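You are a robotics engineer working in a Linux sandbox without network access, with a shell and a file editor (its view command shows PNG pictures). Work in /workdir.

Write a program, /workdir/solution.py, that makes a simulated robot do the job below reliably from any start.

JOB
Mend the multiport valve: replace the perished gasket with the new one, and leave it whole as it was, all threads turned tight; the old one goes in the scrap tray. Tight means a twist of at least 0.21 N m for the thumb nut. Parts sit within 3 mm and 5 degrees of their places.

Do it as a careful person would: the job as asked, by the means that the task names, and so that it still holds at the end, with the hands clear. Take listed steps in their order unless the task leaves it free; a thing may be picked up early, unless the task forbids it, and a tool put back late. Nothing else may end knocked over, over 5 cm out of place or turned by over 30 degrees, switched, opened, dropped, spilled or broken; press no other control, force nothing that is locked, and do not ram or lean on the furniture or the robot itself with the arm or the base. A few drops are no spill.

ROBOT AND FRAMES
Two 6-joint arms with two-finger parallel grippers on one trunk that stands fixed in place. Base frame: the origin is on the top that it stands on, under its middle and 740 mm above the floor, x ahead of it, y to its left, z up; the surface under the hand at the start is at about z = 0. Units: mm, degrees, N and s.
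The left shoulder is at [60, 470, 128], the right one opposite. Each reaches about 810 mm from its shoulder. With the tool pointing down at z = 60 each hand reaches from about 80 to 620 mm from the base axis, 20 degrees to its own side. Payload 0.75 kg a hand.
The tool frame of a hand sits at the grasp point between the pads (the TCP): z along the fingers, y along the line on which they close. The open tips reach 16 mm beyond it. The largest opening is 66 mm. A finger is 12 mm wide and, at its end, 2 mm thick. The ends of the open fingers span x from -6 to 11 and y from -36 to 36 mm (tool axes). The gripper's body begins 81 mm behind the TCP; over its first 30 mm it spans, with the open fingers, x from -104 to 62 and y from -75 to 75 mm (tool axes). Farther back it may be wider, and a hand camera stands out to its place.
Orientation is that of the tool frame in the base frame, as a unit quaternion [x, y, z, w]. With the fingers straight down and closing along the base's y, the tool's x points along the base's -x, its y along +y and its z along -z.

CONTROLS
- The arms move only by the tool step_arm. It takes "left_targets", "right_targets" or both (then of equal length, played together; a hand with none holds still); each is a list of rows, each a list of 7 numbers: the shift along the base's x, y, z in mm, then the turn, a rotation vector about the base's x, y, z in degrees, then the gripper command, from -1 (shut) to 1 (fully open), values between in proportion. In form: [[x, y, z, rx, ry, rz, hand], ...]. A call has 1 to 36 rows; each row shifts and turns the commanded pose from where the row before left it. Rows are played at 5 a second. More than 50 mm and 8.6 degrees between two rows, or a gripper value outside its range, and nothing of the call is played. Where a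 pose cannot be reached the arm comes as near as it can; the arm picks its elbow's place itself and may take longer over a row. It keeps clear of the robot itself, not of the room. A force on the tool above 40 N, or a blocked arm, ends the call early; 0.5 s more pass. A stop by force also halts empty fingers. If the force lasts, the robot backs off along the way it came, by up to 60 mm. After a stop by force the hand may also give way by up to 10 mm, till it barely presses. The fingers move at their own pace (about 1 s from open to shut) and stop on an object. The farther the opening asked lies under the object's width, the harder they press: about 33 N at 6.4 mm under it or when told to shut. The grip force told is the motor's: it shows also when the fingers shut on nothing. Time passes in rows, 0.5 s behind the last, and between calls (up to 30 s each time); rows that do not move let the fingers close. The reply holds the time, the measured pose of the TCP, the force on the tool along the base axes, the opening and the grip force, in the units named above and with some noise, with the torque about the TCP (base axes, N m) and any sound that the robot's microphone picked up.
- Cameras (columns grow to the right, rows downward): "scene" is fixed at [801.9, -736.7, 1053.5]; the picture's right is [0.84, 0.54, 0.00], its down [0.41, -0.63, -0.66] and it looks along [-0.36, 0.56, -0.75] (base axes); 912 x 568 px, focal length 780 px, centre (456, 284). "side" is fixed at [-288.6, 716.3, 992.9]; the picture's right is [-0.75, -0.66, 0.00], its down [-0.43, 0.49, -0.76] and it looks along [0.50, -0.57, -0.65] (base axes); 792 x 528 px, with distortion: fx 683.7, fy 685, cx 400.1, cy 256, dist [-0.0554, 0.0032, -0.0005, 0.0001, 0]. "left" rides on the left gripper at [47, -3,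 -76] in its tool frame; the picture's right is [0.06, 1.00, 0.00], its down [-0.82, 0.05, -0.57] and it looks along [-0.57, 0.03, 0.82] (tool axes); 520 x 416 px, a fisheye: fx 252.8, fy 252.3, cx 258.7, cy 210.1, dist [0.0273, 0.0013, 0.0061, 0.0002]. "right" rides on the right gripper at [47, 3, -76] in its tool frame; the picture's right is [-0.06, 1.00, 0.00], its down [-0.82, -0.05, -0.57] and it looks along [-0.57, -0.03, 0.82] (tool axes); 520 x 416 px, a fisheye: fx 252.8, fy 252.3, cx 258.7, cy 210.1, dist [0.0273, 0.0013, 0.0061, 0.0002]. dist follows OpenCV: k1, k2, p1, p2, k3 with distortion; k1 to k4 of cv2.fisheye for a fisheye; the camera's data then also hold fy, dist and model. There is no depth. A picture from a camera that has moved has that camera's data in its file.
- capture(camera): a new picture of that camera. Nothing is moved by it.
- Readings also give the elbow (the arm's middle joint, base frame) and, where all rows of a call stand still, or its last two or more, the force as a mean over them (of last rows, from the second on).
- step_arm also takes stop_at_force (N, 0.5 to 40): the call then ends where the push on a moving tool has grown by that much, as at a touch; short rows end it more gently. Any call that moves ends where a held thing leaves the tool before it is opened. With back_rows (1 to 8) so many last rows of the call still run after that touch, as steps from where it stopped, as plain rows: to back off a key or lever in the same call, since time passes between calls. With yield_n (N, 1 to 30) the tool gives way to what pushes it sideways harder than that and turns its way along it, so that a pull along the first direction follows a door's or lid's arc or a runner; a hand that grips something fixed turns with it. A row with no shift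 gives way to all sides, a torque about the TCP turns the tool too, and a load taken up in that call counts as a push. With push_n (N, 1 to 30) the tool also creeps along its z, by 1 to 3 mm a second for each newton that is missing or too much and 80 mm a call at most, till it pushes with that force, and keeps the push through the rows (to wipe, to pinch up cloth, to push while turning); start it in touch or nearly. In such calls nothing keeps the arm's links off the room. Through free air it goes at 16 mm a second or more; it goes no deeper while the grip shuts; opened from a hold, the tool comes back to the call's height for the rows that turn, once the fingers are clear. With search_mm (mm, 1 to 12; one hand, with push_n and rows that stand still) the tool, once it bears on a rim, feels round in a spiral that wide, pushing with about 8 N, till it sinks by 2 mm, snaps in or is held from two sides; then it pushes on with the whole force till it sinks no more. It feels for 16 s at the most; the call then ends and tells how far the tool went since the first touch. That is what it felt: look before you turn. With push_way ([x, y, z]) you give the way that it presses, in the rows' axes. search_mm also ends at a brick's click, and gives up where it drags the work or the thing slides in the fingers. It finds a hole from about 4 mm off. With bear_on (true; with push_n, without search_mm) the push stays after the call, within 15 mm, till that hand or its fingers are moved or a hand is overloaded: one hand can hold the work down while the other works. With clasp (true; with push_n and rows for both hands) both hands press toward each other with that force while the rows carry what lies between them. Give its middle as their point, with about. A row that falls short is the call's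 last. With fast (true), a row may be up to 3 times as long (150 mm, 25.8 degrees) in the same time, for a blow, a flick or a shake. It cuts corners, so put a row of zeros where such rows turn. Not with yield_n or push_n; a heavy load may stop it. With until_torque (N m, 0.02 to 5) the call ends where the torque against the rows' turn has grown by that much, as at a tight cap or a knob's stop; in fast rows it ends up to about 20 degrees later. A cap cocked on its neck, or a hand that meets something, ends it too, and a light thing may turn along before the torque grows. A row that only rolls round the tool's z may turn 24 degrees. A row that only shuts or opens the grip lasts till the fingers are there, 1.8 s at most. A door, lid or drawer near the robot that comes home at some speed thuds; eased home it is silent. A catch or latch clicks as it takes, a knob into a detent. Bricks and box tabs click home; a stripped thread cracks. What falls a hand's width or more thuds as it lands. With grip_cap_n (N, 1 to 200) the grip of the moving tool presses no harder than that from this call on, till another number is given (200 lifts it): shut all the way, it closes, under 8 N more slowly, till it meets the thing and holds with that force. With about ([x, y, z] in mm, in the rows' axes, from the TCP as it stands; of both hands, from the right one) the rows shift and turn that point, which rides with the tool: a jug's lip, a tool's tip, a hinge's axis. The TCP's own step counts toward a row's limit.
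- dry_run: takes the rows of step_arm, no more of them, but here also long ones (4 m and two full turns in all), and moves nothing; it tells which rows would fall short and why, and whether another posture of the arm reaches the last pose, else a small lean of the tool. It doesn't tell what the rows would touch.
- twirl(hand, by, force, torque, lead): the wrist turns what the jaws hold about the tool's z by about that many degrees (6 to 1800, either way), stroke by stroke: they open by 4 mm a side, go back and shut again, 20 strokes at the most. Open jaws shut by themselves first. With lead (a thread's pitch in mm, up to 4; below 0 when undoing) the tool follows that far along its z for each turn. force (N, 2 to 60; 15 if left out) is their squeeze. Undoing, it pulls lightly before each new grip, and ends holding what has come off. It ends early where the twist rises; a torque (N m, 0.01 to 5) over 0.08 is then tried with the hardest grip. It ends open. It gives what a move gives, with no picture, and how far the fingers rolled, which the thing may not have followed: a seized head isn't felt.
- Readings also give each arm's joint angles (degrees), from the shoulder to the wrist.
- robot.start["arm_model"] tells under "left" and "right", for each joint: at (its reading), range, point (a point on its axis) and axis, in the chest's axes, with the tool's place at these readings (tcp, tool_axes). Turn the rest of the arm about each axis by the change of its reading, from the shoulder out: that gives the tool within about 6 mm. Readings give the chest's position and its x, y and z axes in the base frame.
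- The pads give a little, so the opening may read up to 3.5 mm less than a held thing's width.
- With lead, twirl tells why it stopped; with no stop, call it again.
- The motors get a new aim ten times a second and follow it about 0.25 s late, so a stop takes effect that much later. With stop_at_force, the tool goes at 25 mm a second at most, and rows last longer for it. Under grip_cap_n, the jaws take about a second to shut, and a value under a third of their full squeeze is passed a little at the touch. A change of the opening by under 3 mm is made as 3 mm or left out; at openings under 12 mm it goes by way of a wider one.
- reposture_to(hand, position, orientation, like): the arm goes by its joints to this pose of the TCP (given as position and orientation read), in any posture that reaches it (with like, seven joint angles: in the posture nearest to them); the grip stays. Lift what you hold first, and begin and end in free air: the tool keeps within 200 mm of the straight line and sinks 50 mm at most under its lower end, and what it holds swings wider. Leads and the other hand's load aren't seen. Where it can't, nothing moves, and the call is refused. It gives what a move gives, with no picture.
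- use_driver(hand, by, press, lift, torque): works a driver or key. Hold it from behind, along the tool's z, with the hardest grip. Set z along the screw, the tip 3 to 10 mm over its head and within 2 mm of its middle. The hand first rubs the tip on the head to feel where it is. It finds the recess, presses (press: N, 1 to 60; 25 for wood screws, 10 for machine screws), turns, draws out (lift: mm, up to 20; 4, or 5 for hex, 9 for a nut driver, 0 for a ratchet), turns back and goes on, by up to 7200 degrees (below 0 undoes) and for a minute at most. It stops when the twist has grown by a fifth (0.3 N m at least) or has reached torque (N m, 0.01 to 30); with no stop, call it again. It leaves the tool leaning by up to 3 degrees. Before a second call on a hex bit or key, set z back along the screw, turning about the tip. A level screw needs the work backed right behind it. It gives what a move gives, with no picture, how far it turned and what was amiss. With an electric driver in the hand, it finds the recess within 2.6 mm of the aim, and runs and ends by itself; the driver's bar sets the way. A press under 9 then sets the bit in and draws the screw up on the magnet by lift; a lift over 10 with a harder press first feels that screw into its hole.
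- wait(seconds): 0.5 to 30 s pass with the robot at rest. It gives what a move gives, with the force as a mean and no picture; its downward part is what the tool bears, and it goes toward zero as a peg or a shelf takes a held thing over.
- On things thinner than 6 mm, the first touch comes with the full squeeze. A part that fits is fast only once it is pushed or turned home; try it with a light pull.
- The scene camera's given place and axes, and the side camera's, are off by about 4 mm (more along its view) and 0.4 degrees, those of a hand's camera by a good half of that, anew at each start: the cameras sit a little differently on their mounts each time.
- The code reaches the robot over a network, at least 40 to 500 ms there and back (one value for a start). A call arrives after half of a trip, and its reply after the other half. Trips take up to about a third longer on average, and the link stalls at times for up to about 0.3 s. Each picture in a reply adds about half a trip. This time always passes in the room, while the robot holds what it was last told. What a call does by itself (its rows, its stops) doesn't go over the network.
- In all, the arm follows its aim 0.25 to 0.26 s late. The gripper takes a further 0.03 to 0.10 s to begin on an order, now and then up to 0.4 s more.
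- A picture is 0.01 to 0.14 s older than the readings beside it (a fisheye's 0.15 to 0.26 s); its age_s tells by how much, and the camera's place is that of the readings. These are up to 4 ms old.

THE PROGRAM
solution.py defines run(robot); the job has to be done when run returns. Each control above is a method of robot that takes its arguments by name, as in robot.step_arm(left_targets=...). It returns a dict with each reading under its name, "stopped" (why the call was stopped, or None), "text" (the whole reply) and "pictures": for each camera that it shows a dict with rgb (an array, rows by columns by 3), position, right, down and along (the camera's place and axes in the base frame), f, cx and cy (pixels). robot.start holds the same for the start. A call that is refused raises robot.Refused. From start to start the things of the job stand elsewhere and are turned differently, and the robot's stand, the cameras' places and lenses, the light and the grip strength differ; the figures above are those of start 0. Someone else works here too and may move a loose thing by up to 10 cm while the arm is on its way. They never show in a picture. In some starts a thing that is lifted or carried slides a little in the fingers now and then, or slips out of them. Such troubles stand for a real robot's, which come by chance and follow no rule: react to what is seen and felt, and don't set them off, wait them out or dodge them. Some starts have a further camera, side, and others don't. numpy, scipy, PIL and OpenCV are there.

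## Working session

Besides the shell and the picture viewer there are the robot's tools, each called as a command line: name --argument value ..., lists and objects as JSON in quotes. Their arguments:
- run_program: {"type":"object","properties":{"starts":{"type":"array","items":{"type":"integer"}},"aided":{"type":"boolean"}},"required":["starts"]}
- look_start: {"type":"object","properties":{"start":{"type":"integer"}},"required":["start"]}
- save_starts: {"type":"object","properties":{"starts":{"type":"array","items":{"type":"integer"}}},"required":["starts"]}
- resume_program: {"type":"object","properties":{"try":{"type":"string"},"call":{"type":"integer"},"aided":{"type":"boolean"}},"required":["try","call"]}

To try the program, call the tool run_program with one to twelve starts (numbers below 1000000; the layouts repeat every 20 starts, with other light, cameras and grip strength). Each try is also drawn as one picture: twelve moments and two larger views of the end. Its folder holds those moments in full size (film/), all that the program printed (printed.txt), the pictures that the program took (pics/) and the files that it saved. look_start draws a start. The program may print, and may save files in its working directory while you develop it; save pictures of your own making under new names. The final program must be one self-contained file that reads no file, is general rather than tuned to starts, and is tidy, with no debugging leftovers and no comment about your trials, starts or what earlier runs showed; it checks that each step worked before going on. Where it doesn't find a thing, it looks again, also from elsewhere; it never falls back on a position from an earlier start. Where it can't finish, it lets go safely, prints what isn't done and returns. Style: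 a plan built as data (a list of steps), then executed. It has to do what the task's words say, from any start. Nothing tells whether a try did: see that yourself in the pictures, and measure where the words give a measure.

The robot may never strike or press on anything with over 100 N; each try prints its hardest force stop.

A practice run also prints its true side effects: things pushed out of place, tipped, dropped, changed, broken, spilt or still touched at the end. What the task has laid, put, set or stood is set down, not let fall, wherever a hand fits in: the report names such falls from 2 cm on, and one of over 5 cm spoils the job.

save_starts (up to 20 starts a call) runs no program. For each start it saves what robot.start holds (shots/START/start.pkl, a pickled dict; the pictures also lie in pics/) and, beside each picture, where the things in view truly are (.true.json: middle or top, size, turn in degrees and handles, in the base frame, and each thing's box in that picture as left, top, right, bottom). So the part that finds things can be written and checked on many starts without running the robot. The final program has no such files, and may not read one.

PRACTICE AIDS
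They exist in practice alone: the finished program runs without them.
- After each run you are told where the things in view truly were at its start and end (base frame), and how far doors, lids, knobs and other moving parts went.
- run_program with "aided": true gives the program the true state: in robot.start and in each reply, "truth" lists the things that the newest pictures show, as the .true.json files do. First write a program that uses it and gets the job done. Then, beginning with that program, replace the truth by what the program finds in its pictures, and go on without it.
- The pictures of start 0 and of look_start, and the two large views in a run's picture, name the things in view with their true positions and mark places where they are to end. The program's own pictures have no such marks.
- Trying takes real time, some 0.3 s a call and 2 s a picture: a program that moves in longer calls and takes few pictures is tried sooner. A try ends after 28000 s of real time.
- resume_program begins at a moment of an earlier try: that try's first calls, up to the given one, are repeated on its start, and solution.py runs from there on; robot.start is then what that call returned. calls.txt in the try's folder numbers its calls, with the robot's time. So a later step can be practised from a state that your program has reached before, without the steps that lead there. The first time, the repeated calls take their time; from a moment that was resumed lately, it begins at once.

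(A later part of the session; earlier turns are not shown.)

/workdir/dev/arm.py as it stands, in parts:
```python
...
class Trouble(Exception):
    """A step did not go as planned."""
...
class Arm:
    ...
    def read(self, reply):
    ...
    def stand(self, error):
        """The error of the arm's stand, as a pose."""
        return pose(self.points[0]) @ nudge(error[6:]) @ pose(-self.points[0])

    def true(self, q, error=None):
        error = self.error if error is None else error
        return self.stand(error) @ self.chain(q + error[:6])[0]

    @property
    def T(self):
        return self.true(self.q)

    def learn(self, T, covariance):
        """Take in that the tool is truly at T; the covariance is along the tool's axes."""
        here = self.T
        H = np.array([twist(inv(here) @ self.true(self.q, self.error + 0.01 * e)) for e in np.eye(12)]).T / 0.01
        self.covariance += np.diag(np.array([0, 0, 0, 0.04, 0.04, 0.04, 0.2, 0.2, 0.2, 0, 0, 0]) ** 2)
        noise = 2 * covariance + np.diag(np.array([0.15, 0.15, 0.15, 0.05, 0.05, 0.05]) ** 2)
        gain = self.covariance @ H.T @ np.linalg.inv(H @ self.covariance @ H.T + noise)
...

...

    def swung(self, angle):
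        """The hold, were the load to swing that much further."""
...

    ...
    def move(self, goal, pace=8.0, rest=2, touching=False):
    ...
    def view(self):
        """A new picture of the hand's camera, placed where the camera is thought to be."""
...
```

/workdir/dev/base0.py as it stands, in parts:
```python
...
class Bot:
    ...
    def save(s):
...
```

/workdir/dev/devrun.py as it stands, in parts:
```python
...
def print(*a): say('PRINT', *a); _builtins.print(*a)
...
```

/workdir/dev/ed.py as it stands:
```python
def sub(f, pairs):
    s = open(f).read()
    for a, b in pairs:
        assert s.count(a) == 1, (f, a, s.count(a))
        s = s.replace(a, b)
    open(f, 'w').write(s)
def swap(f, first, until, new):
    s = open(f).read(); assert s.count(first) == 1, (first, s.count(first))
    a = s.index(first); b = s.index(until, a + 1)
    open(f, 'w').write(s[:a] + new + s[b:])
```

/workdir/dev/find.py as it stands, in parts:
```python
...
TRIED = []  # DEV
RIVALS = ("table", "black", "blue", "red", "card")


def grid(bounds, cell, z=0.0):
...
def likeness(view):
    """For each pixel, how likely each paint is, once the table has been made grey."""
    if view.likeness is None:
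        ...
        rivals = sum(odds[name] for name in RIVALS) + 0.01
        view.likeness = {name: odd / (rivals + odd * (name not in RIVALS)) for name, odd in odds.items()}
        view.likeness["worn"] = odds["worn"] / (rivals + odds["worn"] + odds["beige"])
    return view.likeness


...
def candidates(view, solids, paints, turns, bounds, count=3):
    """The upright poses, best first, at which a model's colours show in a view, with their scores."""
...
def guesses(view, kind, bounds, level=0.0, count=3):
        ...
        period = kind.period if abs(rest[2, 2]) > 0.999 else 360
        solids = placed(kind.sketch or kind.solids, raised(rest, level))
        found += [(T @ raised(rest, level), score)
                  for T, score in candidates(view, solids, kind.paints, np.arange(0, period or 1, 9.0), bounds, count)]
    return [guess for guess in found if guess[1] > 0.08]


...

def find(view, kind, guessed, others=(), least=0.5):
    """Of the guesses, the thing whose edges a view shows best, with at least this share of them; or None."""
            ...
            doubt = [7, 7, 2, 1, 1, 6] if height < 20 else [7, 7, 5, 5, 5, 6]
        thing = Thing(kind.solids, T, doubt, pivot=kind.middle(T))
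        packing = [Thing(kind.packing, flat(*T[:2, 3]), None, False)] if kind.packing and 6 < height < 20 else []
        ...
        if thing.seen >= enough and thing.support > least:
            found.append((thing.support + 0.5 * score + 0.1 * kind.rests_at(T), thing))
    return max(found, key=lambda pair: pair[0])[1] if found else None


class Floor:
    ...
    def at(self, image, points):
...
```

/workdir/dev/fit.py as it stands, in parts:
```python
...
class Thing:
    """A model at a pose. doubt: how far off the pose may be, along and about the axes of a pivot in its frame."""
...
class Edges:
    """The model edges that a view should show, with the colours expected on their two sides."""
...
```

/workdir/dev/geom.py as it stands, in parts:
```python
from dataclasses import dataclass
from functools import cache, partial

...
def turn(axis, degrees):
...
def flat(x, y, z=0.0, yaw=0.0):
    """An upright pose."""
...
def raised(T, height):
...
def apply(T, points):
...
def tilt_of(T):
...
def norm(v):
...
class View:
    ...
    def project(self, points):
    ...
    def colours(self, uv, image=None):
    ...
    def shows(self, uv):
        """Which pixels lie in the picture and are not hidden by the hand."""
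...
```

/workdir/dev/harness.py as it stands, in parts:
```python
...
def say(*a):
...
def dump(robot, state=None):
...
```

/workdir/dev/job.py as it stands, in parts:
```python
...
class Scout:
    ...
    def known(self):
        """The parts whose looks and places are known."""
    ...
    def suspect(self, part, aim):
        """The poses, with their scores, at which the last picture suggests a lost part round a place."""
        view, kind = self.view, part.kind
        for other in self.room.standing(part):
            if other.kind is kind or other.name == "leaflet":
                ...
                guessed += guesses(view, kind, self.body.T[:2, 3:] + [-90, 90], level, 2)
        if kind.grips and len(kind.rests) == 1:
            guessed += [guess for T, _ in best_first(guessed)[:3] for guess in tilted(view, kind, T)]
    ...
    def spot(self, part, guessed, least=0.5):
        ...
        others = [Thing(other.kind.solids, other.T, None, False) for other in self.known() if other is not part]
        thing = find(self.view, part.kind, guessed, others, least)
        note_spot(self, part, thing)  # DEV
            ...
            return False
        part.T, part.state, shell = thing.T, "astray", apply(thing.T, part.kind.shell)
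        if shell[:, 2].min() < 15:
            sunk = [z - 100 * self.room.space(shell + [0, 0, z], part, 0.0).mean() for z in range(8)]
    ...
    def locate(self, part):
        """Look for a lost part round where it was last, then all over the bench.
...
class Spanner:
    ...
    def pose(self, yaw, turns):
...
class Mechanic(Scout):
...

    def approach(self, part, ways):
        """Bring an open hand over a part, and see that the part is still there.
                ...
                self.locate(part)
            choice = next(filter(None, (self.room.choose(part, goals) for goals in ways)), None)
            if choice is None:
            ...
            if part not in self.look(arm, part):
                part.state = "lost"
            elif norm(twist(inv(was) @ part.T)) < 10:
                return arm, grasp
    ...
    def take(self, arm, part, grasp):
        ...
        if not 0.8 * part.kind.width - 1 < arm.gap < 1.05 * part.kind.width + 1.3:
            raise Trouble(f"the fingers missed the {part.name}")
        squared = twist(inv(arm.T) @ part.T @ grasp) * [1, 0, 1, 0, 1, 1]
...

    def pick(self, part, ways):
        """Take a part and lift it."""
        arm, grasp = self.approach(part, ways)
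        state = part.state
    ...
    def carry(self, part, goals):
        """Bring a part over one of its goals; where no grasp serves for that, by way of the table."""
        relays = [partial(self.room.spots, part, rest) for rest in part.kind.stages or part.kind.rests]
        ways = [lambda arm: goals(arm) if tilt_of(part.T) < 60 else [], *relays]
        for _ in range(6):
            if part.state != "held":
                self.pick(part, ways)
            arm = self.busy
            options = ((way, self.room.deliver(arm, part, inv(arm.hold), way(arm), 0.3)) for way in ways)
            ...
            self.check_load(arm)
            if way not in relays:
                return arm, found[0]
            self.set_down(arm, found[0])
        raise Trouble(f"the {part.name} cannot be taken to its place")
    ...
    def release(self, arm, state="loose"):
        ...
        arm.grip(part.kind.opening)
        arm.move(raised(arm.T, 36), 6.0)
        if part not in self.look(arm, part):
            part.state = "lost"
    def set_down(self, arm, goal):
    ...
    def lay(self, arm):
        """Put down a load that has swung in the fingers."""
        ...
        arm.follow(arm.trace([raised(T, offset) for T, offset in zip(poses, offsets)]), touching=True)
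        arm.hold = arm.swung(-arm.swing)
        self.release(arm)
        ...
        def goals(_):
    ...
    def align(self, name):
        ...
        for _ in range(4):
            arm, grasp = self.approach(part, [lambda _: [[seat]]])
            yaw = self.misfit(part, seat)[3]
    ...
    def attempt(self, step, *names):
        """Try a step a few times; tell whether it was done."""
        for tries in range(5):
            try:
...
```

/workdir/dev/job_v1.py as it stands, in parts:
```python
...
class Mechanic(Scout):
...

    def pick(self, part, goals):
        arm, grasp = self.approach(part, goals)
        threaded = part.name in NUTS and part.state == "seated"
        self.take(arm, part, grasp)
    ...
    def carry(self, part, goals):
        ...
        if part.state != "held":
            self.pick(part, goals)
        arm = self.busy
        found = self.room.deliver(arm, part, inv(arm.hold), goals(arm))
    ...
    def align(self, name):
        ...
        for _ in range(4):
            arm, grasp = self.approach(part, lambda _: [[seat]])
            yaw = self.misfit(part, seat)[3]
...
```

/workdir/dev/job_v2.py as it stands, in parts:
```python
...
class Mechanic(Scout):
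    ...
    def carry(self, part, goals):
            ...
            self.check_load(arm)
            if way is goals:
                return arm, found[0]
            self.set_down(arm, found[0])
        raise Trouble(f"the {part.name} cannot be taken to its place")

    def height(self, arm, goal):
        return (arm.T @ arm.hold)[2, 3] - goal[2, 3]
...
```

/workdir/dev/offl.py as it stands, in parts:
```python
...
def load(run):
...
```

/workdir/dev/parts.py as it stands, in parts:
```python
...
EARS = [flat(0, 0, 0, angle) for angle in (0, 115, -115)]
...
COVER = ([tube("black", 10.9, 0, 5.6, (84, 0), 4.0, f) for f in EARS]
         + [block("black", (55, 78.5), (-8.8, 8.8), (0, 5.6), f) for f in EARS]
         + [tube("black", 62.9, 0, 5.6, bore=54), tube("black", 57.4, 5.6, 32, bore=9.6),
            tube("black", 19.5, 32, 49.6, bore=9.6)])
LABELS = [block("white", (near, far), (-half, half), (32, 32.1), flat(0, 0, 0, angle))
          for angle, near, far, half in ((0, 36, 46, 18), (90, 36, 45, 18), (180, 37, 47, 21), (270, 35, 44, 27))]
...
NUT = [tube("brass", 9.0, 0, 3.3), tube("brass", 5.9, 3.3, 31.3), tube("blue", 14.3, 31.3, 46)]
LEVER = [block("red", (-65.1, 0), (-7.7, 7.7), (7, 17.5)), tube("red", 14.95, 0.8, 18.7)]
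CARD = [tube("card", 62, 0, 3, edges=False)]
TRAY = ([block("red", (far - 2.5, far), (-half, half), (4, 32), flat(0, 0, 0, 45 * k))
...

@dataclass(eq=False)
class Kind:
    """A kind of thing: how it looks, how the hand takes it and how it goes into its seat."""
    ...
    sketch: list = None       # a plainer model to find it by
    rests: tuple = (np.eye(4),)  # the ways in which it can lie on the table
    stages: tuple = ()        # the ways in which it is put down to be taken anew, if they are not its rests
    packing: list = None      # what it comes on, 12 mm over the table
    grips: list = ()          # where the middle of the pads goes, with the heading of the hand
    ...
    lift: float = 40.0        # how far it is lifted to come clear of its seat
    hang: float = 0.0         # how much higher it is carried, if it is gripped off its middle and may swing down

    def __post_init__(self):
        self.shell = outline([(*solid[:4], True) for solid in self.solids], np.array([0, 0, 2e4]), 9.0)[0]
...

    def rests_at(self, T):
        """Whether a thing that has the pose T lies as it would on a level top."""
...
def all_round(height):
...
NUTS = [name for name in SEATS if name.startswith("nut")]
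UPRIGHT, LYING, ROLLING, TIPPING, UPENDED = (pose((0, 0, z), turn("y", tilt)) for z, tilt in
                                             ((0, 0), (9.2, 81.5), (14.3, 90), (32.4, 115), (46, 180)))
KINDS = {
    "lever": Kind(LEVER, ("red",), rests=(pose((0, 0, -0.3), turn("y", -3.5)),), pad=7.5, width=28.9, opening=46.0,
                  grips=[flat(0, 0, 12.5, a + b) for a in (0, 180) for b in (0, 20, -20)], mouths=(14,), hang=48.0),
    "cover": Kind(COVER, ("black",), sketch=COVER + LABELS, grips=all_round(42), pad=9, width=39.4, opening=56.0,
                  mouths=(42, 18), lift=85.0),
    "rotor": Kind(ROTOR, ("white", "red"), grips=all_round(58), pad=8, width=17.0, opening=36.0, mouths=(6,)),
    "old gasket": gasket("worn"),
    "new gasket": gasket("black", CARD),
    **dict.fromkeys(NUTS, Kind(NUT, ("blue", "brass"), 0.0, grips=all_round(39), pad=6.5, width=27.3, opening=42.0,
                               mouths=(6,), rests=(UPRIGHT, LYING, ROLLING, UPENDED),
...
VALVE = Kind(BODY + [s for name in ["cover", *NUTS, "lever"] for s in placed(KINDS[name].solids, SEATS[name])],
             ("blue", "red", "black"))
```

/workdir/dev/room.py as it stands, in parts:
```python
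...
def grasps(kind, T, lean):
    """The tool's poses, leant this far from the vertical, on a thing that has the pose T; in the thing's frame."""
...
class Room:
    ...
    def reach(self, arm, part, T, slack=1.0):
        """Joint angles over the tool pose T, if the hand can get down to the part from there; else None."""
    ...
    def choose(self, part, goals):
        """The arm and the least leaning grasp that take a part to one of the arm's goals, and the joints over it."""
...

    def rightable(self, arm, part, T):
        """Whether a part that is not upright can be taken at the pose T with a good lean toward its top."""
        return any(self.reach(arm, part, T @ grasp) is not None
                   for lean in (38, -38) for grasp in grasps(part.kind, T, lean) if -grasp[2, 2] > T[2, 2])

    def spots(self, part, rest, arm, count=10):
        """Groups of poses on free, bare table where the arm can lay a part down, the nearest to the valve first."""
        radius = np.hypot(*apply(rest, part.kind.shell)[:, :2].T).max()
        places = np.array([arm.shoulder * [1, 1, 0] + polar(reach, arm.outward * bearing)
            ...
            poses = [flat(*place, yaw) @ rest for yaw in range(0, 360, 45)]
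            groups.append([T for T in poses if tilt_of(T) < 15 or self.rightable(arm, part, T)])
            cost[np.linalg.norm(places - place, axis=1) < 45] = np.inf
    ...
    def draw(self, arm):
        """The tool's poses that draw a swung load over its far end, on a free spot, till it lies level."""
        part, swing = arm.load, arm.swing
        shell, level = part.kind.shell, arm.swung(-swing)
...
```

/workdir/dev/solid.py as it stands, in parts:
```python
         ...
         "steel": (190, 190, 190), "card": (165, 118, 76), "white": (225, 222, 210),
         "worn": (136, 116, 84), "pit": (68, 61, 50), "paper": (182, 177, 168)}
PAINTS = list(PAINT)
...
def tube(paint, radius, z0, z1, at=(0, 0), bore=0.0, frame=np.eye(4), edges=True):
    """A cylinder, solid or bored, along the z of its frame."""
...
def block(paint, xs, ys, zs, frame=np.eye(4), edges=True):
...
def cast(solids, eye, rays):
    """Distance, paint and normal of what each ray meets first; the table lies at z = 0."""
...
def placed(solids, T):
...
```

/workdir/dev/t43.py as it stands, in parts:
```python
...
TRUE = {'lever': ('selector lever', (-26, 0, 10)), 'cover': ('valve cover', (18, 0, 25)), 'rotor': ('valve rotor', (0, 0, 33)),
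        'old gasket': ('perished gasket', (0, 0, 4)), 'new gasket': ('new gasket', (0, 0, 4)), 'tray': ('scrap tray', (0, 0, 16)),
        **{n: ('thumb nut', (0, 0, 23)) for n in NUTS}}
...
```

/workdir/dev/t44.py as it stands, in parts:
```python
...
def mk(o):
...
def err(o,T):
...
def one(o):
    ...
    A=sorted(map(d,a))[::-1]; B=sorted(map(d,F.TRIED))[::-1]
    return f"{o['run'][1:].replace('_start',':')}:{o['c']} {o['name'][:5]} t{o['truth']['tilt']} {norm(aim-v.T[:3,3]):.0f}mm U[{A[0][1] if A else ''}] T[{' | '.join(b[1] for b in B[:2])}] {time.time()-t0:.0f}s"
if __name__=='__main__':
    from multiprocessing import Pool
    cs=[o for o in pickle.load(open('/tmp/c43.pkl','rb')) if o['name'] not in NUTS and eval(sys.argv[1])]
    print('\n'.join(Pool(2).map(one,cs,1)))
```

View /tmp/o.png

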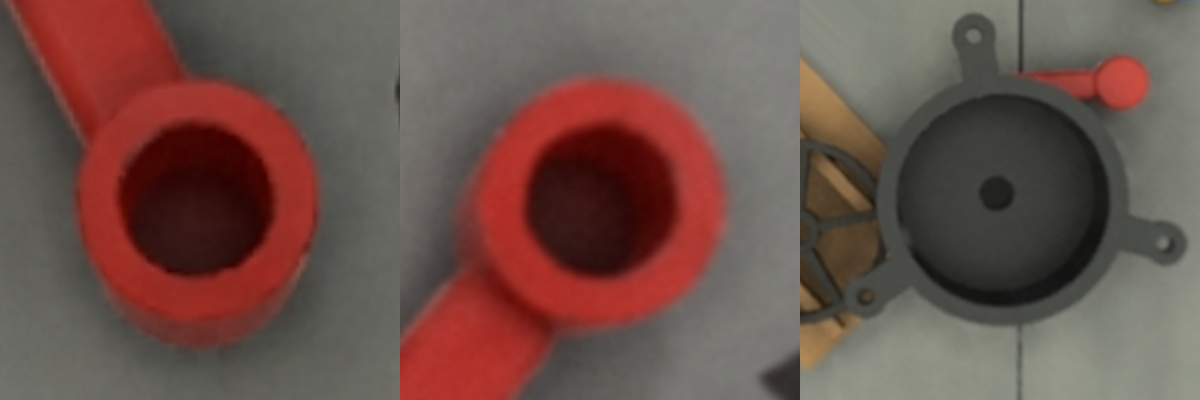

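```bash
cd /workdir/dev; export OMP_NUM_THREADS=1; python3 - <<'E'
from ed import *
sub('geom.py',[("from dataclasses import dataclass\n","from dataclasses import dataclass, replace\n")])
sub('solid.py',[('''"paper": (182, 177, 168)}''','''"paper": (182, 177, 168), "socket": (75, 20, 18)}''')])
sub('parts.py',[
('''tube("black", 57.4, 5.6, 32, bore=9.6),
            tube("black", 19.5''','''tube("black", 57.4, 5.6, 28, bore=54),
            tube("black", 57.4, 28, 32, bore=9.6), tube("black", 19.5'''),
('''tube("red", 14.95, 0.8, 18.7)]''','''tube("red", 14.95, 0.8, 18.7), tube("socket", 9.5, 0.7, 0.8)]'''),
('''    rests: tuple = (np.eye(4),)  # the ways in which it can lie on the table
    stages: tuple = ()        # the ways in which it is put down to be taken anew, if they are not its rests
''','''    rests: tuple = (UPRIGHT,)   # the ways in which it can lie on the table, the proper one first
    stages: tuple = (UPRIGHT,)  # the ways in which it is put down to be taken anew, the best first
'''),
('''@dataclass(eq=False)
class Kind:''','''UPRIGHT, LYING, ROLLING, TIPPING, UPENDED = (pose((0, 0, z), turn("y", tilt)) for z, tilt in
                                             ((0, 0), (9.2, 81.5), (14.3, 90), (32.4, 115), (46, 180)))  # of a nut
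COVER_UPENDED = pose((0, 0, 49.6), turn("y", 180))
LEVER_FLAT, LEVER_UPENDED, LEVER_HANGING = (pose((0, 0, z), turn("y", tilt)) for z, tilt in
                                            ((-0.3, -3.5), (18.7, 180), (65, -90)))
LEVER_SIDEWAYS, LEVER_TIPPING = ({side: pose((0, 0, z), turn("y", -6.4) @ turn("x", side * roll)) for side in (1, -1)}
                                 for z, roll in ((15, 90), (9.5, 42)))


@dataclass(eq=False)
class Kind:'''),
('''UPRIGHT, LYING, ROLLING, TIPPING, UPENDED = (pose((0, 0, z), turn("y", tilt)) for z, tilt in
                                             ((0, 0), (9.2, 81.5), (14.3, 90), (32.4, 115), (46, 180)))
KINDS''','KINDS'),
('''rests=(pose((0, 0, -0.3), turn("y", -3.5)),), pad=7.5, width=28.9, opening=46.0,
                  grips=[flat(0, 0, 12.5, a + b) for a in (0, 180) for b in (0, 20, -20)], mouths=(14,), hang=48.0),''',
'''rests=(LEVER_FLAT, LEVER_UPENDED, *LEVER_SIDEWAYS.values()), stages=(LEVER_FLAT,),
                  grips=[flat(0, 0, 12.5, a + b) for a in (0, 180) for b in (0, 20, -20)], pad=7.5, width=28.9,
                  opening=46.0, mouths=(14,), hang=48.0),'''),
('''sketch=COVER + LABELS, grips=all_round(42), pad=9, width=39.4, opening=56.0,
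                  mouths=(42, 18), lift=85.0),''','''sketch=COVER + LABELS, rests=(UPRIGHT, COVER_UPENDED), grips=all_round(42),
                  pad=9, width=39.4, opening=56.0, mouths=(42, 18), lift=85.0),'''),
('''             ("blue", "red", "black"))''','''             ("blue", "red", "black"))
FALLEN = {  # how things are handled that have fallen over and lie as in their last stage
    "cover": [replace(KINDS["cover"], stages=(COVER_UPENDED,), pad=11, width=21.5, opening=36.0, lift=40.0, hang=110.0,
                      grips=[f @ flat(84, 0, 3.5, heading) for f in EARS for heading in (0, 180)])],
    "lever": [replace(KINDS["lever"], stages=(LEVER_HANGING, LEVER_UPENDED), pad=10.5,
                      grips=[flat(0, 0, 9.5, heading) for heading in (0, 180)]),
              *(replace(KINDS["lever"], stages=(LEVER_TIPPING[side], LEVER_SIDEWAYS[side]), pad=13, width=10, opening=22.0,
                        grips=[pose((-28, 0, 12.2), turn("x", -90 * side) @ turn("z", heading)) for heading in (0, 180)])
                for side in (1, -1))],
}


def kind_at(name, T):
    """The kind as which a thing is handled when it has the pose T."""
    return next((kind for kind in FALLEN.get(name, ()) if kind.stages[-1][2, :3] @ T[2, :3] > 0.7), KINDS[name])'''),
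])
sub('arm.py',[('''    def swung(self, angle):''','''    @property
    def slant(self):
        """How far the load is turned about that line from being upright under an upright hand."""
        return float(np.degrees(np.arctan2(-self.hold[0, 2], -self.hold[2, 2])))

    def swung(self, angle):''')])
swap('room.py','    def rightable','    def spots','''    def rightable(self, arm, part, T):
        """Whether a part at the pose T is the right way up, or can be taken with a good lean toward that."""
        top = part.kind.stages[0][2, :3]
        return max(T[2, 2], T[2, :3] @ top) > 0.9 or any(
            self.reach(arm, part, T @ grasp) is not None
            for lean in (38, -38) for grasp in grasps(part.kind, T, lean) if -grasp[:3, 2] @ top > T[2, :3] @ top)

''')
sub('room.py',[("if tilt_of(T) < 15 or self.rightable(arm, part, T)]","if self.rightable(arm, part, T)]"),
("part, swing = arm.load, arm.swing","part, swing = arm.load, arm.slant"),
("till it lies level.","till it lies the right way up.")])
swap('job.py','    def approach(self','            choice =','''    def ways(self, part, goals):
        """Where a part may go, best first, each as a function of the arm: to its goals, or down to be taken anew."""
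        return [goals] * (tilt_of(part.T) < 60) + [partial(self.room.spots, part, rest) for rest in part.kind.stages]

    def approach(self, part, goals):
        """Bring an open hand over a part, with a grasp that serves for its way, and see that it is still there."""
        for _ in range(5):
            if part.state == "lost":
                self.locate(part)
            part.kind = kind_at(part.name, part.T)
''')
sub('job.py',[("(self.room.choose(part, goals) for goals in ways)","(self.room.choose(part, way) for way in self.ways(part, goals))"),
('''    def pick(self, part, ways):
        """Take a part and lift it."""
        arm, grasp = self.approach(part, ways)''','''    def pick(self, part, goals):
        """Take a part and lift it."""
        arm, grasp = self.approach(part, goals)'''),
('''        relays = [partial(self.room.spots, part, rest) for rest in part.kind.stages or part.kind.rests]
        ways = [lambda arm: goals(arm) if tilt_of(part.T) < 60 else [], *relays]
''',''),
("self.pick(part, ways)\n            arm = self.busy","self.pick(part, goals)\n            arm, ways = self.busy, self.ways(part, goals)"),
('''            if way not in relays:
                return arm, found[0]
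            self.set_down(arm, found[0])''','''            if way is goals:
                return arm, found[0]
            if found[0][2, :3] @ LEVER_HANGING[2, :3] > 0.99:
                self.lay(arm)
            else:
                self.set_down(arm, found[0])'''),
("arm.hold = arm.swung(-arm.swing)","arm.hold = arm.swung(-arm.slant)"),
("self.approach(part, [lambda _: [[seat]]])","self.approach(part, lambda _: [[seat]])"),
("        arm.move(raised(arm.T, 36), 6.0)\n        if part not in","        arm.move(arm.T @ pose(36 * arm.T[2, :3] * [1, 0, 1]), 6.0)\n        if part not in"),
("if kind.grips and len(kind.rests) == 1:","if kind.grips and part.name not in NUTS:"),
("for tries in range(5):","for tries in range(7):"),
])
E
python3 t47.py "o['name'] in ('lever','cover')" | sed 's/ | /\n/g' | awk '{printf "%s | ", $0} END{print ""}'
```

```text
good 42 26:15:384 cover t0 146/0.74 s0.72 e1,0 z0 l | 37:44:374 cover t0 100/0.74 s0.53 e6,0 z-0 l | 37:49:276 cover t0 138/0.80 s0.69 e3,0 z-0 l | 38:0:52 lever t90 25/0.59 s0.76 e2,-0 z15 l | 38:0:56 lever t90 45/0.74 s0.79 e1,-0 z15 l | 38:0:255 cover t0 147/0.76 s0.73 e2,0 z-0 l | 38:1:344 cover t0 131/0.80 s0.67 e2,0 z-1 l | 38:11:245 cover t0 117/0.74 s0.59 e1,0 z-1 l | 38:13:360 cover t4 116/0.59 s0.76 e3,-3 z15 l | 38:13:362 cover t4 152/0.64 s0.56 e2,-0 z18 a | 38:15:246 cover t0 155/0.84 s0.69 e0,0 z75 a | 38:15:262 cover t0 145/0.77 s0.69 e2,0 z2 l | 38:15:288 cover t0 131/0.90 s0.33 e1,0 z1 l | 38:15:308 cover t0 186/0.92 s0.40 e1,1 z1 l | 38:18:256 cover t176 143/0.58 s0.46 e2,3 z50 l | 38:18:258 cover t176 185/0.78 s0.45 e1,3 z51 l | 38:18:260 lever t0 24/0.62 s0.51 e2,4 z-0 l | 38:18:260 cover t176 120/0.61 s0.44 e2,3 z49 l | 38:2:277 cover t176 201/0.85 s0.43 e3,2 z49 l | 38:2:279 cover t176 174/0.76 s0.46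 e2,3 z49 l | 38:2:281 cover t176 165/0.73 s0.50 e3,2 z49 a | 38:4:257 cover t12 89/0.58 s0.67 e1,-0 z24 a | 38:6:247 cover t0 131/0.79 s0.64 e2,0 z-0 l | 38:7:256 cover t0 169/0.83 s0.66 e2,0 z1 l | 38:7:422 lever t4 52/1.00 s0.75 e1,-1 z-0 l | 38:7:482 cover t39 138/0.84 s0.60 e1,-1 z94 a | 38:9:277 cover t0 137/0.90 s0.25 e2,1 z1 l | 40:74:51 lever t4 36/0.82 s0.80 e2,-1 z-1 l | 40:74:53 lever t4 32/1.00 s0.56 e1,-0 z-0 l | 41:76:48 lever t179 68/0.90 s0.71 e2,1 z18 l | 41:76:373 cover t177 126/0.84 s0.40 e3,1 z49 a | 41:76:376 cover t177 189/0.86 s0.40 e4,2 z48 l | 41:78:240 cover t180 210/0.88 s0.44 e2,-1 z49 l | 41:78:242 cover t180 198/0.90 s0.44 e2,-1 z48 l | 41:81:421 cover t0 131/0.79 s0.68 e2,0 z-1 l | 41:82:285 cover t46 155/0.90 s0.65 e2,0 z40 a | 41:83:285 cover t13 219/0.88 s0.58 e1,-0 z112 a | 41:83:450 cover t10 154/0.81 s0.67 e2,-0 z10 a | 41:84:223 cover t0 143/0.72 s0.53 e1,0 z0 l | 41:85:476 cover t7 171/0.77 s0.51 e1,0 z10 a | 41:86:405 cover t0 143/0.77 s0.69 e3,0 z1 l | 41:86:420 cover t0 168/0.76 s0.57 e5,0 z2 l | bad 17 38:0:50 lever t90 23/0.74 s0.56 e3,90 z19 l | 38:0:54 lever t90 27/0.76 s0.86 e7,-75 z0 a | 38:13:47 lever t10 31/0.91 s0.76 e1,-7 z4 l | 38:18:264 cover t176 182/0.76 s0.45 e29,2 z51 a | 38:2:271 cover t176 150/0.69 s0.43 e30,2 z50 l | 38:2:273 cover t176 96/0.66 s0.58 e35,-156 z-8 a | 38:3:48 lever t179 47/0.97 s0.82 e3,-176 z-1 l | 38:3:52 lever t179 46/0.95 s0.77 e2,-175 z-1 l | 41:76:378 cover t177 104/0.59 s0.58 e47,-163 z37 a | 41:78:236 cover t180 89/0.62 s0.60 e34,-172 z32 a | 41:80:52 lever t90 21/0.84 s0.79 e4,-46 z19 a | 41:80:54 lever t90 28/0.70 s0.83 e7,-79 z2 a | 41:82:890 lever t90 35/0.81 s0.85 e5,-69 z-0 a | 41:85:49 lever t4 46/1.00 s0.90 e1,6 z-2 a | 41:85:811 lever t179 43/0.78 s0.78 e2,-175 z-0 l | 41:86:52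 lever t179 43/0.96 s0.89 e3,-169 z-6 a | 41:86:749 lever t174 48/0.95 s0.85 e2,-166 z5 a | none 31 38:0:441 cover t35 h0.59/49 | 38:0:444 cover t35 h0.44/72 | 38:0:446 cover t35 h0.53/78 | 38:0:449 cover t35 h0.52/6 | 38:0:451 cover t35 h0.50/45 | 38:13:356 cover t4 h0.42/38 | 38:13:358 cover t4 h0.36/67 | 38:13:364 cover t4 h0.48/32 | 38:18:256 lever t0 h0.74/17 | 38:18:258 lever t0 h0.30/163 | 38:18:262 cover t176 h0.44/25 | 38:18:264 lever t0 h0.56/44 | 38:18:310 lever t0 h0.30/161 | 38:2:271 lever t1 h0.27/165 | 38:2:273 lever t1 h0.29/144 | 38:2:277 lever t1 h0.28/162 | 38:2:279 lever t1 h0.28/218 | 38:2:281 lever t1 h0.75/41 | 38:4:251 cover t12 h0.34/214 | 38:4:253 cover t12 h0.57/37 | 38:4:255 cover t12 h0.23/105 | 38:4:259 cover t12 h0.24/124 | 38:7:473 cover t39 h0.61/6 | 38:7:475 cover t39 h0.43/16 | 38:7:477 cover t39 h0.47/84 | 38:7:480 cover t39 h0.54/57 | 38:9:275 cover t0 h0.41/68 | 40:74:49 lever t4 h0.75/25 | 41:78:234 cover t180 h0.38/74 | 41:79:53 lever t4 h0.77/67 | 41:83:450 lever t4 h0.16/198 | 
```

```bash
cd /workdir/dev; export OMP_NUM_THREADS=1; python3 - <<'E'
from ed import *
sub('find.py',[('''def find(view, kind, guessed''','''def overlap(view, kind, T, others):
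    """Of the pixels round a thing that show its paints or should, the share that does both."""
    uv = view.project(apply(T, kind.shell))
    uv = grid(np.c_[uv.min(0) - 6, uv.max(0) + 6], max(1.0, np.ptp(uv, axis=0).max() / 60))[..., :2].reshape(-1, 2)
    eye, rays = view.T[:3, 3], view.rays(uv) @ view.T[:3, :3].T
    far, paint, _ = cast(placed(kind.sketch or kind.solids, T), eye, rays)
    hidden = cast([solid for other in others for solid in placed(other.solids, other.T)], eye, rays)[0] < far - 2
    both = either = 0.0
    for name in kind.paints:
        due, shown = paint == PAINTS.index(name), view.colours(uv, likeness(view)[name])[:] * view.shows(uv) * ~hidden
        both, either = both + (due * shown).sum(), either + np.maximum(due * view.shows(uv) * ~hidden, shown).sum()
    return both / max(either, 1.0)


def find(view, kind, guessed''')])
E
cat > t54.py <<'E'
# all hypotheses with their measures -> /tmp/h54.pkl
from t44 import *
def one(o):
    m,p=mk(o); v=m.view; c=np.array(o['truth']['centre'],float)+o['off']; p.state='lost'
    job.note_spot=lambda *a: None
    F.TRIED.clear(); g=m.suspect(p,c+[30,-20,0]); others=[Thing(x.kind.solids,x.T,None,False) for x in m.known() if x is not p]
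    find(v,p.kind,g,others); out=[]
    for t in F.TRIED:
        e=err(o,t.T); enough=max(20,0.4*p.kind.size*v.focal[0]/norm(t.T[:3,3]-v.T[:3,3]))
        if t.seen>=enough and t.support>0.45:
            out.append(dict(T=t.T,e=e,seen=t.seen,due=t.due,sup=t.support,score=t.score,rest=p.kind.rests_at(t.T),iou=overlap(v,p.kind,t.T,others),low=apply(t.T,p.kind.shell)[:,2].min()))
    return dict(key=f"{o['run'][1:].replace('_start',':')}:{o['c']} {o['name'][:5]} t{o['truth']['tilt']}",name=o['name'],h=out,away=norm(c-v.T[:3,3]))
if __name__=='__main__':
    from multiprocessing import Pool
    cs=[o for o in pickle.load(open('/tmp/c43.pkl','rb')) if eval(sys.argv[1])]
    pickle.dump(Pool(2).map(one,cs,1),open(sys.argv[2],'wb'))
E
time python3 t54.py True /tmp/h54.pkl
cat > t55.py <<'E'
import pickle,sys
R=pickle.load(open('/tmp/h54.pkl','rb'))
def good(r,h): return h['e'][0]<10 and abs(h['e'][1])<(11 if 'nut' in r['name'] else 7)
def ev(f,least=.5,show=False):
    n={'g':0,'b':0,'n':0,'miss':0}
    for r in R:
        hs=[h for h in r['h'] if h['sup']>least]
        if not hs: n['n']+=1; continue
        b=max(hs,key=f); gs=[h for h in hs if good(r,h)]
        k='g' if good(r,b) else 'miss' if gs else 'b'; n[k]+=1
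        d=lambda h: f"{h['seen']}/{h['sup']:.2f} s{h['score']:.2f} i{h['iou']:.2f} {'R' if h['rest'] else 'T'} e{h['e'][0]:.0f},{h['e'][1]:.0f} low{h['low']:.0f}"
        if show and k!='g': print(' ',r['key'],f"{r['away']:.0f}mm",d(b),'<>',d(max(gs,key=f)) if gs else '')
    return n
if __name__=='__main__':
    for a,b,c in ((.5,0,.1),(0,1,.1),(0,2,.1),(0,2,.2),(0,3,.2),(0,3,.3),(0,5,.3)):
        print(a,b,c,ev(lambda h:h['sup']+a*h['score']+b*h['iou']+c*h['rest']))
    ev(lambda h:h['sup']+3*h['iou']+.2*h['rest'],show=True)
E
python3 t55.py
```

```text
0.5 0 0.1 {'g': 121, 'b': 9, 'n': 39, 'miss': 9}
0 1 0.1 {'g': 120, 'b': 9, 'n': 39, 'miss': 10}
0 2 0.1 {'g': 120, 'b': 9, 'n': 39, 'miss': 10}
0 2 0.2 {'g': 120, 'b': 9, 'n': 39, 'miss': 10}
0 3 0.2 {'g': 120, 'b': 9, 'n': 39, 'miss': 10}
0 3 0.3 {'g': 120, 'b': 9, 'n': 39, 'miss': 10}
0 5 0.3 {'g': 120, 'b': 9, 'n': 39, 'miss': 10}
  38:0:50 lever t90 346mm 23/0.74 s0.56 i0.78 R e3,90 low0 <> 
  38:0:54 lever t90 391mm 32/0.71 s0.71 i0.79 R e5,-86 low-0 <> 32/0.68 s0.65 i0.78 R e2,0 low0
  38:0:56 lever t90 308mm 35/0.71 s0.77 i0.77 R e4,-86 low-0 <> 45/0.74 s0.79 i0.68 R e1,-0 low0
  38:18:264 cover t176 326mm 182/0.76 s0.45 i0.72 T e29,2 low1 <> 
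  38:2:271 cover t176 301mm 150/0.69 s0.43 i0.80 R e30,2 low-0 <> 
  38:2:273 cover t176 293mm 116/0.65 s0.60 i0.75 T e51,-148 low-0 <> 
  38:3:48 lever t179 326mm 47/0.97 s0.82 i0.83 R e3,-176 low-1 <> 68/0.88 s0.71 i0.69 R e3,1 low-0
  38:3:52 lever t179 318mm 46/0.95 s0.77 i0.78 R e2,-175 low-1 <> 65/0.97 s0.68 i0.67 R e2,1 low-0
  41:76:48 lever t179 333mm 47/0.85 s0.78 i0.80 R e2,-175 low-1 <> 68/0.90 s0.71 i0.69 R e2,1 low-0
  41:76:378 cover t177 321mm 92/0.55 s0.58 i0.73 T e52,-149 low-4 <> 
  41:78:236 cover t180 309mm 145/0.62 s0.39 i0.81 R e33,-1 low-2 <> 
  41:80:52 lever t90 386mm 34/0.85 s0.57 i0.74 R e9,-86 low-0 <> 33/0.79 s0.58 i0.74 R e4,0 low0
  41:80:54 lever t90 328mm 28/0.70 s0.83 i0.78 T e8,-79 low-4 <> 24/0.66 s0.67 i0.66 R e2,-0 low0
  41:85:399 rotor t11 289mm 40/0.50 s0.62 i0.73 R e10,-11 low2 <> 
  41:85:405 rotor t11 285mm 70/0.70 s0.58 i0.68 R e9,-11 low3 <> 
  41:85:811 lever t179 325mm 43/0.78 s0.78 i0.80 R e2,-175 low-1 <> 63/0.75 s0.70 i0.70 R e2,1 low-0
  41:86:52 lever t179 312mm 34/0.87 s0.82 i0.83 R e3,-175 low-1 <> 58/0.91 s0.72 i0.70 R e2,1 low-0
  41:86:749 lever t174 310mm 34/0.88 s0.75 i0.76 R e5,-170 low-1 <> 48/0.76 s0.71 i0.69 R e5,6 low-0
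  41:87:335 rotor t11 279mm 50/0.61 s0.62 i0.73 T e22,8 low-8 <> 
real	5m38.278s
user	10m34.552s
sys	0m27.803s
```

```bash
cd /workdir/dev; export OMP_NUM_THREADS=1; cat > t56.py <<'E'
# close looks at fallen things -> /tmp/c56.pkl
from offl import *
from t43 import TRUE
import glob, collections
out=[]; normal=collections.Counter()
for f in sorted(sum((glob.glob(f'/workdir/runs/{r}_*/say.txt') for r in ('038','041')),[])):
    run=f.split('/')[-2]; txt=open(f).read(); L=None
    for c,name,tl in re.findall(r'#(\d+) t=\d+ look [^\n]*\n\s+(lever|cover) moved[^\n]*true[^\n]* t(\d+) err',txt):
        c=int(c); L=L or load(run); st,log,states=L; d=states['views'][c]
        if d['load'] or d['parts'][name][0][2,3]>60 and int(tl)<60: continue
        if int(tl)<60:
            normal[name,run]+=1
            if normal[name,run]>1 or sum(k[0]==name for k in normal)>8: continue
        t=[t for t in log[c][2]['truth'] if t['name']==TRUE[name][0]][0]
        body=states[1]['parts']['body']['T']; tv=[x for x in st['truth'] if x['name']=='valve cover'][0]['centre']
        out.append(dict(run=run,c=c,name=name,d=d,pic=dict(log[c][2]['pictures'][d['side']]),truth=t,off=body[:3,3]-[tv[0]-18,tv[1],0]))
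pickle.dump(out,open('/tmp/c56.pkl','wb')); print(len(out),collections.Counter((o['name'],o['truth']['tilt']//45*45) for o in out))
E
python3 t56.py; sed -i "s#open('/tmp/c43.pkl','rb')) if eval#open(sys.argv[3] if len(sys.argv)>3 else '/tmp/c43.pkl','rb')) if eval#" t54.py; sed -i "s#open('/tmp/h54.pkl','rb')#open(sys.argv[1],'rb')#" t55.py
python3 - <<'E'
from ed import *
sub('find.py',[('''        view.likeness["worn"] = odds["worn"] / (rivals + odds["worn"] + odds["beige"])
''','''        for name, rival in (("worn", "beige"), ("red", "socket")):
            view.likeness[name] /= 1 + view.likeness[rival] / (1.001 - view.likeness[rival]) * (1 - view.likeness[name])
''')])
sub('find.py',[('''        view.likeness = {name: odd / (rivals + odd * (name not in RIVALS)) for name, odd in odds.items()}
        for name, rival in (("worn", "beige"), ("red", "socket")):
            view.likeness[name] /= 1 + view.likeness[rival] / (1.001 - view.likeness[rival]) * (1 - view.likeness[name])
''','''        view.likeness = {name: odd / (rivals + odd * (name not in RIVALS) + odds.get(AKIN.get(name), 0))
                         for name, odd in odds.items()}
'''),('''RIVALS = ("table", "black", "blue", "red", "card")
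''','''RIVALS = ("table", "black", "blue", "red", "card")  # the paints that every other is told from
AKIN = {"worn": "beige", "red": "socket"}           # and those that one alone is told from
''')])
E
time python3 t54.py True /tmp/h56.pkl /tmp/c56.pkl; python3 t55.py /tmp/h56.pkl
```

```text
46 Counter({('lever', 135): 14, ('cover', 0): 8, ('lever', 0): 8, ('lever', 90): 7, ('cover', 180): 6, ('cover', 135): 3})
0.5 0 0.1 {'g': 21, 'b': 10, 'n': 0, 'miss': 15}
0 1 0.1 {'g': 30, 'b': 10, 'n': 0, 'miss': 6}
0 2 0.1 {'g': 33, 'b': 10, 'n': 0, 'miss': 3}
0 2 0.2 {'g': 33, 'b': 10, 'n': 0, 'miss': 3}
0 3 0.2 {'g': 35, 'b': 10, 'n': 0, 'miss': 1}
0 3 0.3 {'g': 35, 'b': 10, 'n': 0, 'miss': 1}
0 5 0.3 {'g': 35, 'b': 10, 'n': 0, 'miss': 1}
  38:2:275 cover t176 193mm 95/0.51 s0.57 i0.70 T e44,-146 low-12 <> 
  41:76:380 cover t177 241mm 109/0.63 s0.52 i0.76 T e34,-167 low18 <> 
  41:76:390 cover t177 233mm 131/0.73 s0.56 i0.74 T e48,-167 low20 <> 
  41:78:244 cover t180 226mm 241/0.77 s0.43 i0.87 R e30,-1 low-0 <> 
  41:82:892 lever t90 126mm 49/0.56 s0.79 i0.82 R e5,-86 low-1 <> 
  41:82:904 lever t90 128mm 52/0.59 s0.78 i0.81 R e5,-86 low-1 <> 
  41:82:906 lever t90 125mm 50/0.57 s0.78 i0.82 R e5,-86 low-1 <> 
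  41:82:918 lever t90 126mm 52/0.60 s0.78 i0.82 R e4,-86 low-0 <> 
  41:82:920 lever t90 128mm 52/0.59 s0.79 i0.83 R e4,-86 low-1 <> 
  41:82:929 lever t90 127mm 75/0.66 s0.80 i0.81 R e4,-86 low-1 <> 
  41:82:931 lever t90 128mm 50/0.57 s0.80 i0.82 R e4,-86 low-1 <> 54/0.51 s0.78 i0.74 R e2,-0 low-1
real	1m54.868s
user	3m30.769s
sys	0m10.190s
```

```bash
cd /workdir/dev; export OMP_NUM_THREADS=1; cat > t57.py <<'E'
# draw the best hypotheses near the truth
from t44 import *
from PIL import Image
cs=pickle.load(open(sys.argv[1],'rb')); ims=[]
for key in sys.argv[2:]:
    run,c=key.split(':'); o=next(o for o in cs if o['run']==run and o['c']==int(c))
    m,p=mk(o); v=m.view; c=np.array(o['truth']['centre'],float)+o['off']; p.state='lost'
    g=m.suspect(p,c+[30,-20,0]); F.TRIED.clear(); find(v,p.kind,g,[])
    ts=sorted((t for t in F.TRIED if abs(err(o,t.T)[1])<8 and err(o,t.T)[0]<40),key=lambda t:-t.seen)[:2]
    for t in ts:
        print(key,t.seen,round(t.support,2),err(o,t.T),t.T[2,:3],round(overlap(v,p.kind,t.T,[]),2))
        e=Edges(v,[t],2.0); uv=v.project(apply(t.T,p.kind.shell)); lo=(uv.min(0)-12).clip(0).astype(int); size=int(np.ptp(uv,axis=0).max()+24); s=400/size
        im=cv2.warpAffine(v.rgb,np.array([[s,0,-s*lo[0]],[0,s,-s*lo[1]]]),(400,400),flags=cv2.INTER_CUBIC).clip(0,255).astype(np.uint8)
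        for q in e.uv: cv2.circle(im,tuple(int(x) for x in (q-lo)*s),1,(0,255,0),-1)
        ims.append(im)
while len(ims)%4: ims.append(ims[0]*0)
Image.fromarray(np.vstack([np.hstack(ims[k:k+4]) for k in range(0,len(ims),4)])).save('/tmp/o.png')
E
python3 t57.py /tmp/c56.pkl 041_start82:892 041_start82:931 041_start78:244 041_start76:380
```

```text
041_start82:892 46 0.45 (2.2605154172948345, 0.03287640667727487) [ 0.1 -1.  -0. ] 0.73
041_start82:892 39 0.38 (1.9708683864956764, 0.030542655812240582) [ 0.1  1.  -0. ] 0.74
041_start82:931 54 0.51 (1.793895252514117, -0.02033078557921897) [0.1 1.  0. ] 0.74
041_start82:931 41 0.39 (3.297589415290315, -0.028790217558125164) [ 0.1 -1.   0. ] 0.59
041_start78:244 232 0.69 (29.777864118433914, -1.0951085099803777) [-0. -0. -1.] 0.84
041_start78:244 9 0.03 (37.54907827991608, -0.19936024835243416) [-0.  0. -1.] 0.39
041_start76:380 22 0.06 (21.467218167826964, 2.8373690608041215) [-0.  0. -1.] 0.53
```

View /tmp/o.png

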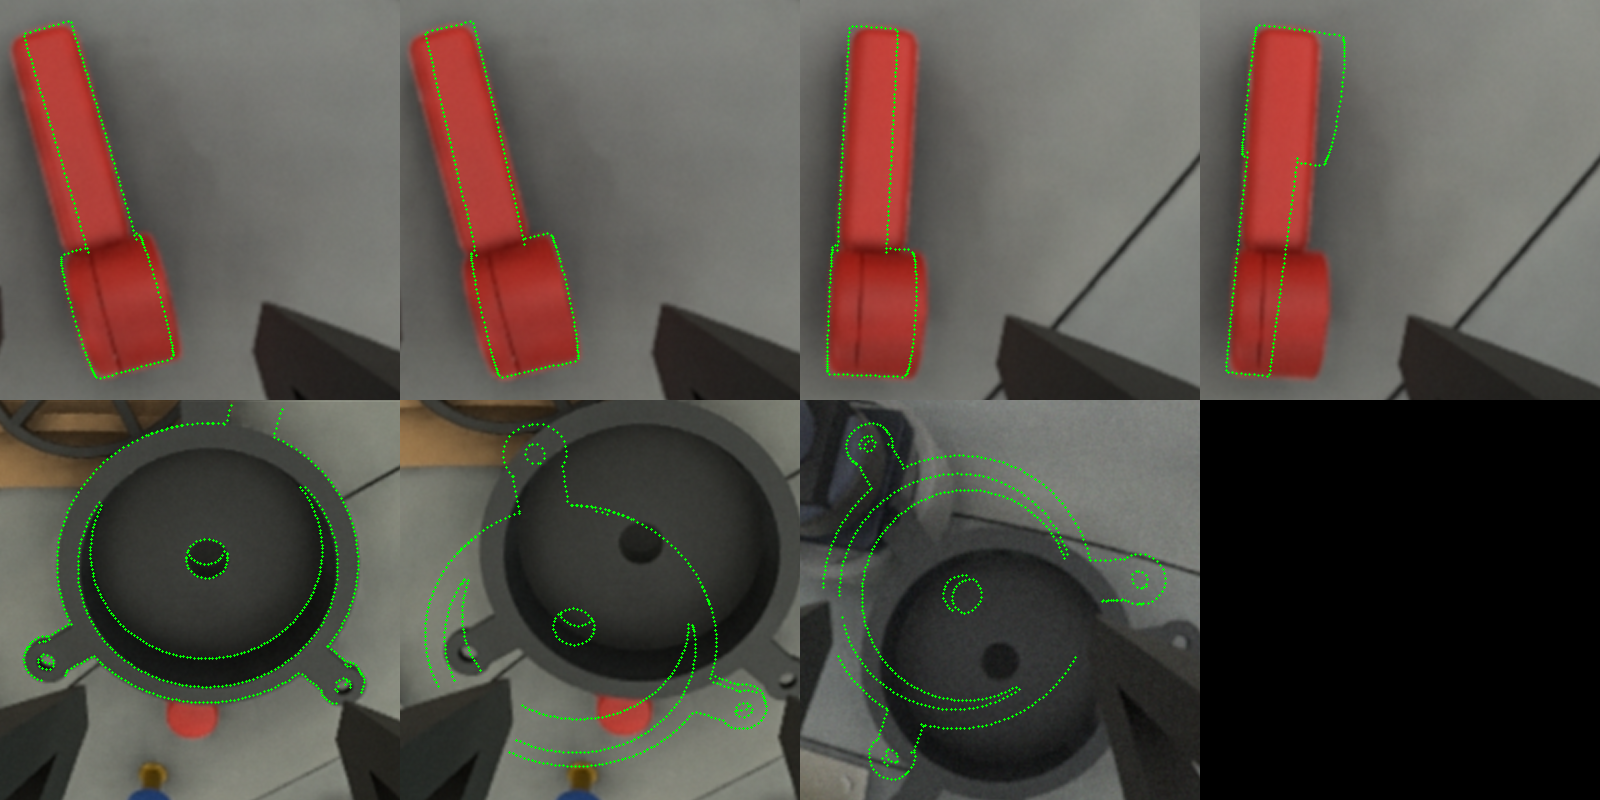

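```bash
cd /workdir/dev; export OMP_NUM_THREADS=1; python3 - <<'E'
from ed import *
s=open('parts.py').read(); a=s.index('FALLEN = {'); 
s=s[:a]+'''KINDS["cover"].fallen = [
    replace(KINDS["cover"], stages=(COVER_UPENDED,), pad=11, width=21.5, opening=36.0, lift=40.0, hang=110.0,
            grips=[f @ flat(84, 0, 3.5, heading) for f in EARS for heading in (0, 180)])]
KINDS["lever"].fallen = [
    replace(KINDS["lever"], stages=(LEVER_HANGING, LEVER_UPENDED), pad=10.5,
            grips=[flat(0, 0, 9.5, heading) for heading in (0, 180)]),
    *(replace(KINDS["lever"], solids=LEVER_SIDE, stages=(LEVER_TIPPING[side], LEVER_SIDEWAYS[side]), pad=12, width=13,
              opening=25.0, grips=[pose((-28, 0, 12), turn("x", -90 * side)) @ flat(0, 0, 0, heading) for heading in (0, 180)])
      for side in (1, -1))]
'''
open('parts.py','w').write(s)
sub('parts.py',[('''CARD = [''','''LEVER_SIDE = [block("red", (-65.1, 0), (-6.7, 6.7), (5.2, 18.4)), tube("red", 14.95, 0.2, 19.6), tube("socket", 9.5, 0.1, 0.2)]
CARD = ['''),
('''may swing down
''','''may swing down
    fallen: list = ()         # the kinds as which it is handled when it has fallen over and lies as in their last stage
'''),
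('''    def rests_at(self, T):''','''    def at(self, T):
        return next((kind for kind in self.fallen if kind.stages[-1][2, :3] @ T[2, :3] > 0.7), self)

    def rests_at(self, T):''')])
sub('job.py',[("part.kind = kind_at(part.name, part.T)","part.kind = KINDS[part.name].at(part.T)"),
("view, kind = self.view, part.kind\n","view, kind = self.view, KINDS[part.name]\n"),
("thing = find(self.view, part.kind, guessed, others, least)","thing = find(self.view, KINDS[part.name], guessed, others, least)"),
('''        part.T, part.state, shell = thing.T, "astray", apply(thing.T, part.kind.shell)
''','''        part.T, part.state, part.kind = thing.T, "astray", KINDS[part.name].at(thing.T)
        shell = apply(part.T, part.kind.shell)
'''),
('''            raise Trouble(f"the fingers missed the {part.name}")''','''            part.state = "lost"
            raise Trouble(f"the fingers missed the {part.name}")''')])
sub('find.py',[('''        solids = placed(kind.sketch or kind.solids, raised(rest, level))
        found += [(T @ raised(rest, level), score)
                  for T, score in candidates(view, solids, kind.paints, np.arange(0, period or 1, 9.0), bounds, count)]''',
'''        solids, turns = placed(kind.sketch or kind.at(rest).solids, raised(rest, level)), np.arange(0, period or 1, 430 / kind.size)
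        found += [(T @ raised(rest, level), score) for T, score in candidates(view, solids, kind.paints, turns, bounds, count)]'''),
("thing = Thing(kind.solids, T, doubt","thing = Thing(kind.at(T).solids, T, doubt"),
("cast(placed(kind.sketch or kind.solids, T)","cast(placed(kind.sketch or kind.at(T).solids, T)"),
("thing.support + 0.5 * score + 0.1 * kind.rests_at(T)","thing.support + 3 * overlap(view, kind, thing.T, others) + 0.2 * kind.rests_at(T)")])
E
time python3 t54.py True /tmp/h56.pkl /tmp/c56.pkl; python3 t55.py /tmp/h56.pkl;  python3 t57.py /tmp/c56.pkl 041_start82:892 041_start82:931
```

```text
0.5 0 0.1 {'g': 29, 'b': 4, 'n': 0, 'miss': 13}
0 1 0.1 {'g': 37, 'b': 4, 'n': 0, 'miss': 5}
0 2 0.1 {'g': 40, 'b': 4, 'n': 0, 'miss': 2}
0 2 0.2 {'g': 40, 'b': 4, 'n': 0, 'miss': 2}
0 3 0.2 {'g': 42, 'b': 4, 'n': 0, 'miss': 0}
0 3 0.3 {'g': 42, 'b': 4, 'n': 0, 'miss': 0}
0 5 0.3 {'g': 42, 'b': 4, 'n': 0, 'miss': 0}
  38:2:275 cover t176 193mm 88/0.53 s0.58 i0.68 T e36,-152 low-15 <> 
  41:76:380 cover t177 241mm 99/0.63 s0.53 i0.76 T e47,-163 low13 <> 
  41:76:390 cover t177 233mm 197/0.72 s0.33 i0.88 R e33,2 low-1 <> 
  41:78:244 cover t180 226mm 242/0.77 s0.43 i0.87 R e30,-1 low-0 <> 
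041_start82:892 69 0.65 (1.18873254773652, -0.1464806856116212) [0.1 1.  0. ] 0.85
041_start82:892 47 0.45 (1.9427016279322915, 0.057454035044756324) [ 0.1 -1.  -0. ] 0.82
041_start82:931 69 0.66 (1.1227579048409413, -0.058212261256556985) [0.1 1.  0. ] 0.85
041_start82:931 59 0.52 (1.33097665517661, 0.3475648515516241) [ 0.1 -1.  -0. ] 0.84
real	2m7.084s
user	3m48.324s
sys	0m11.845s
```

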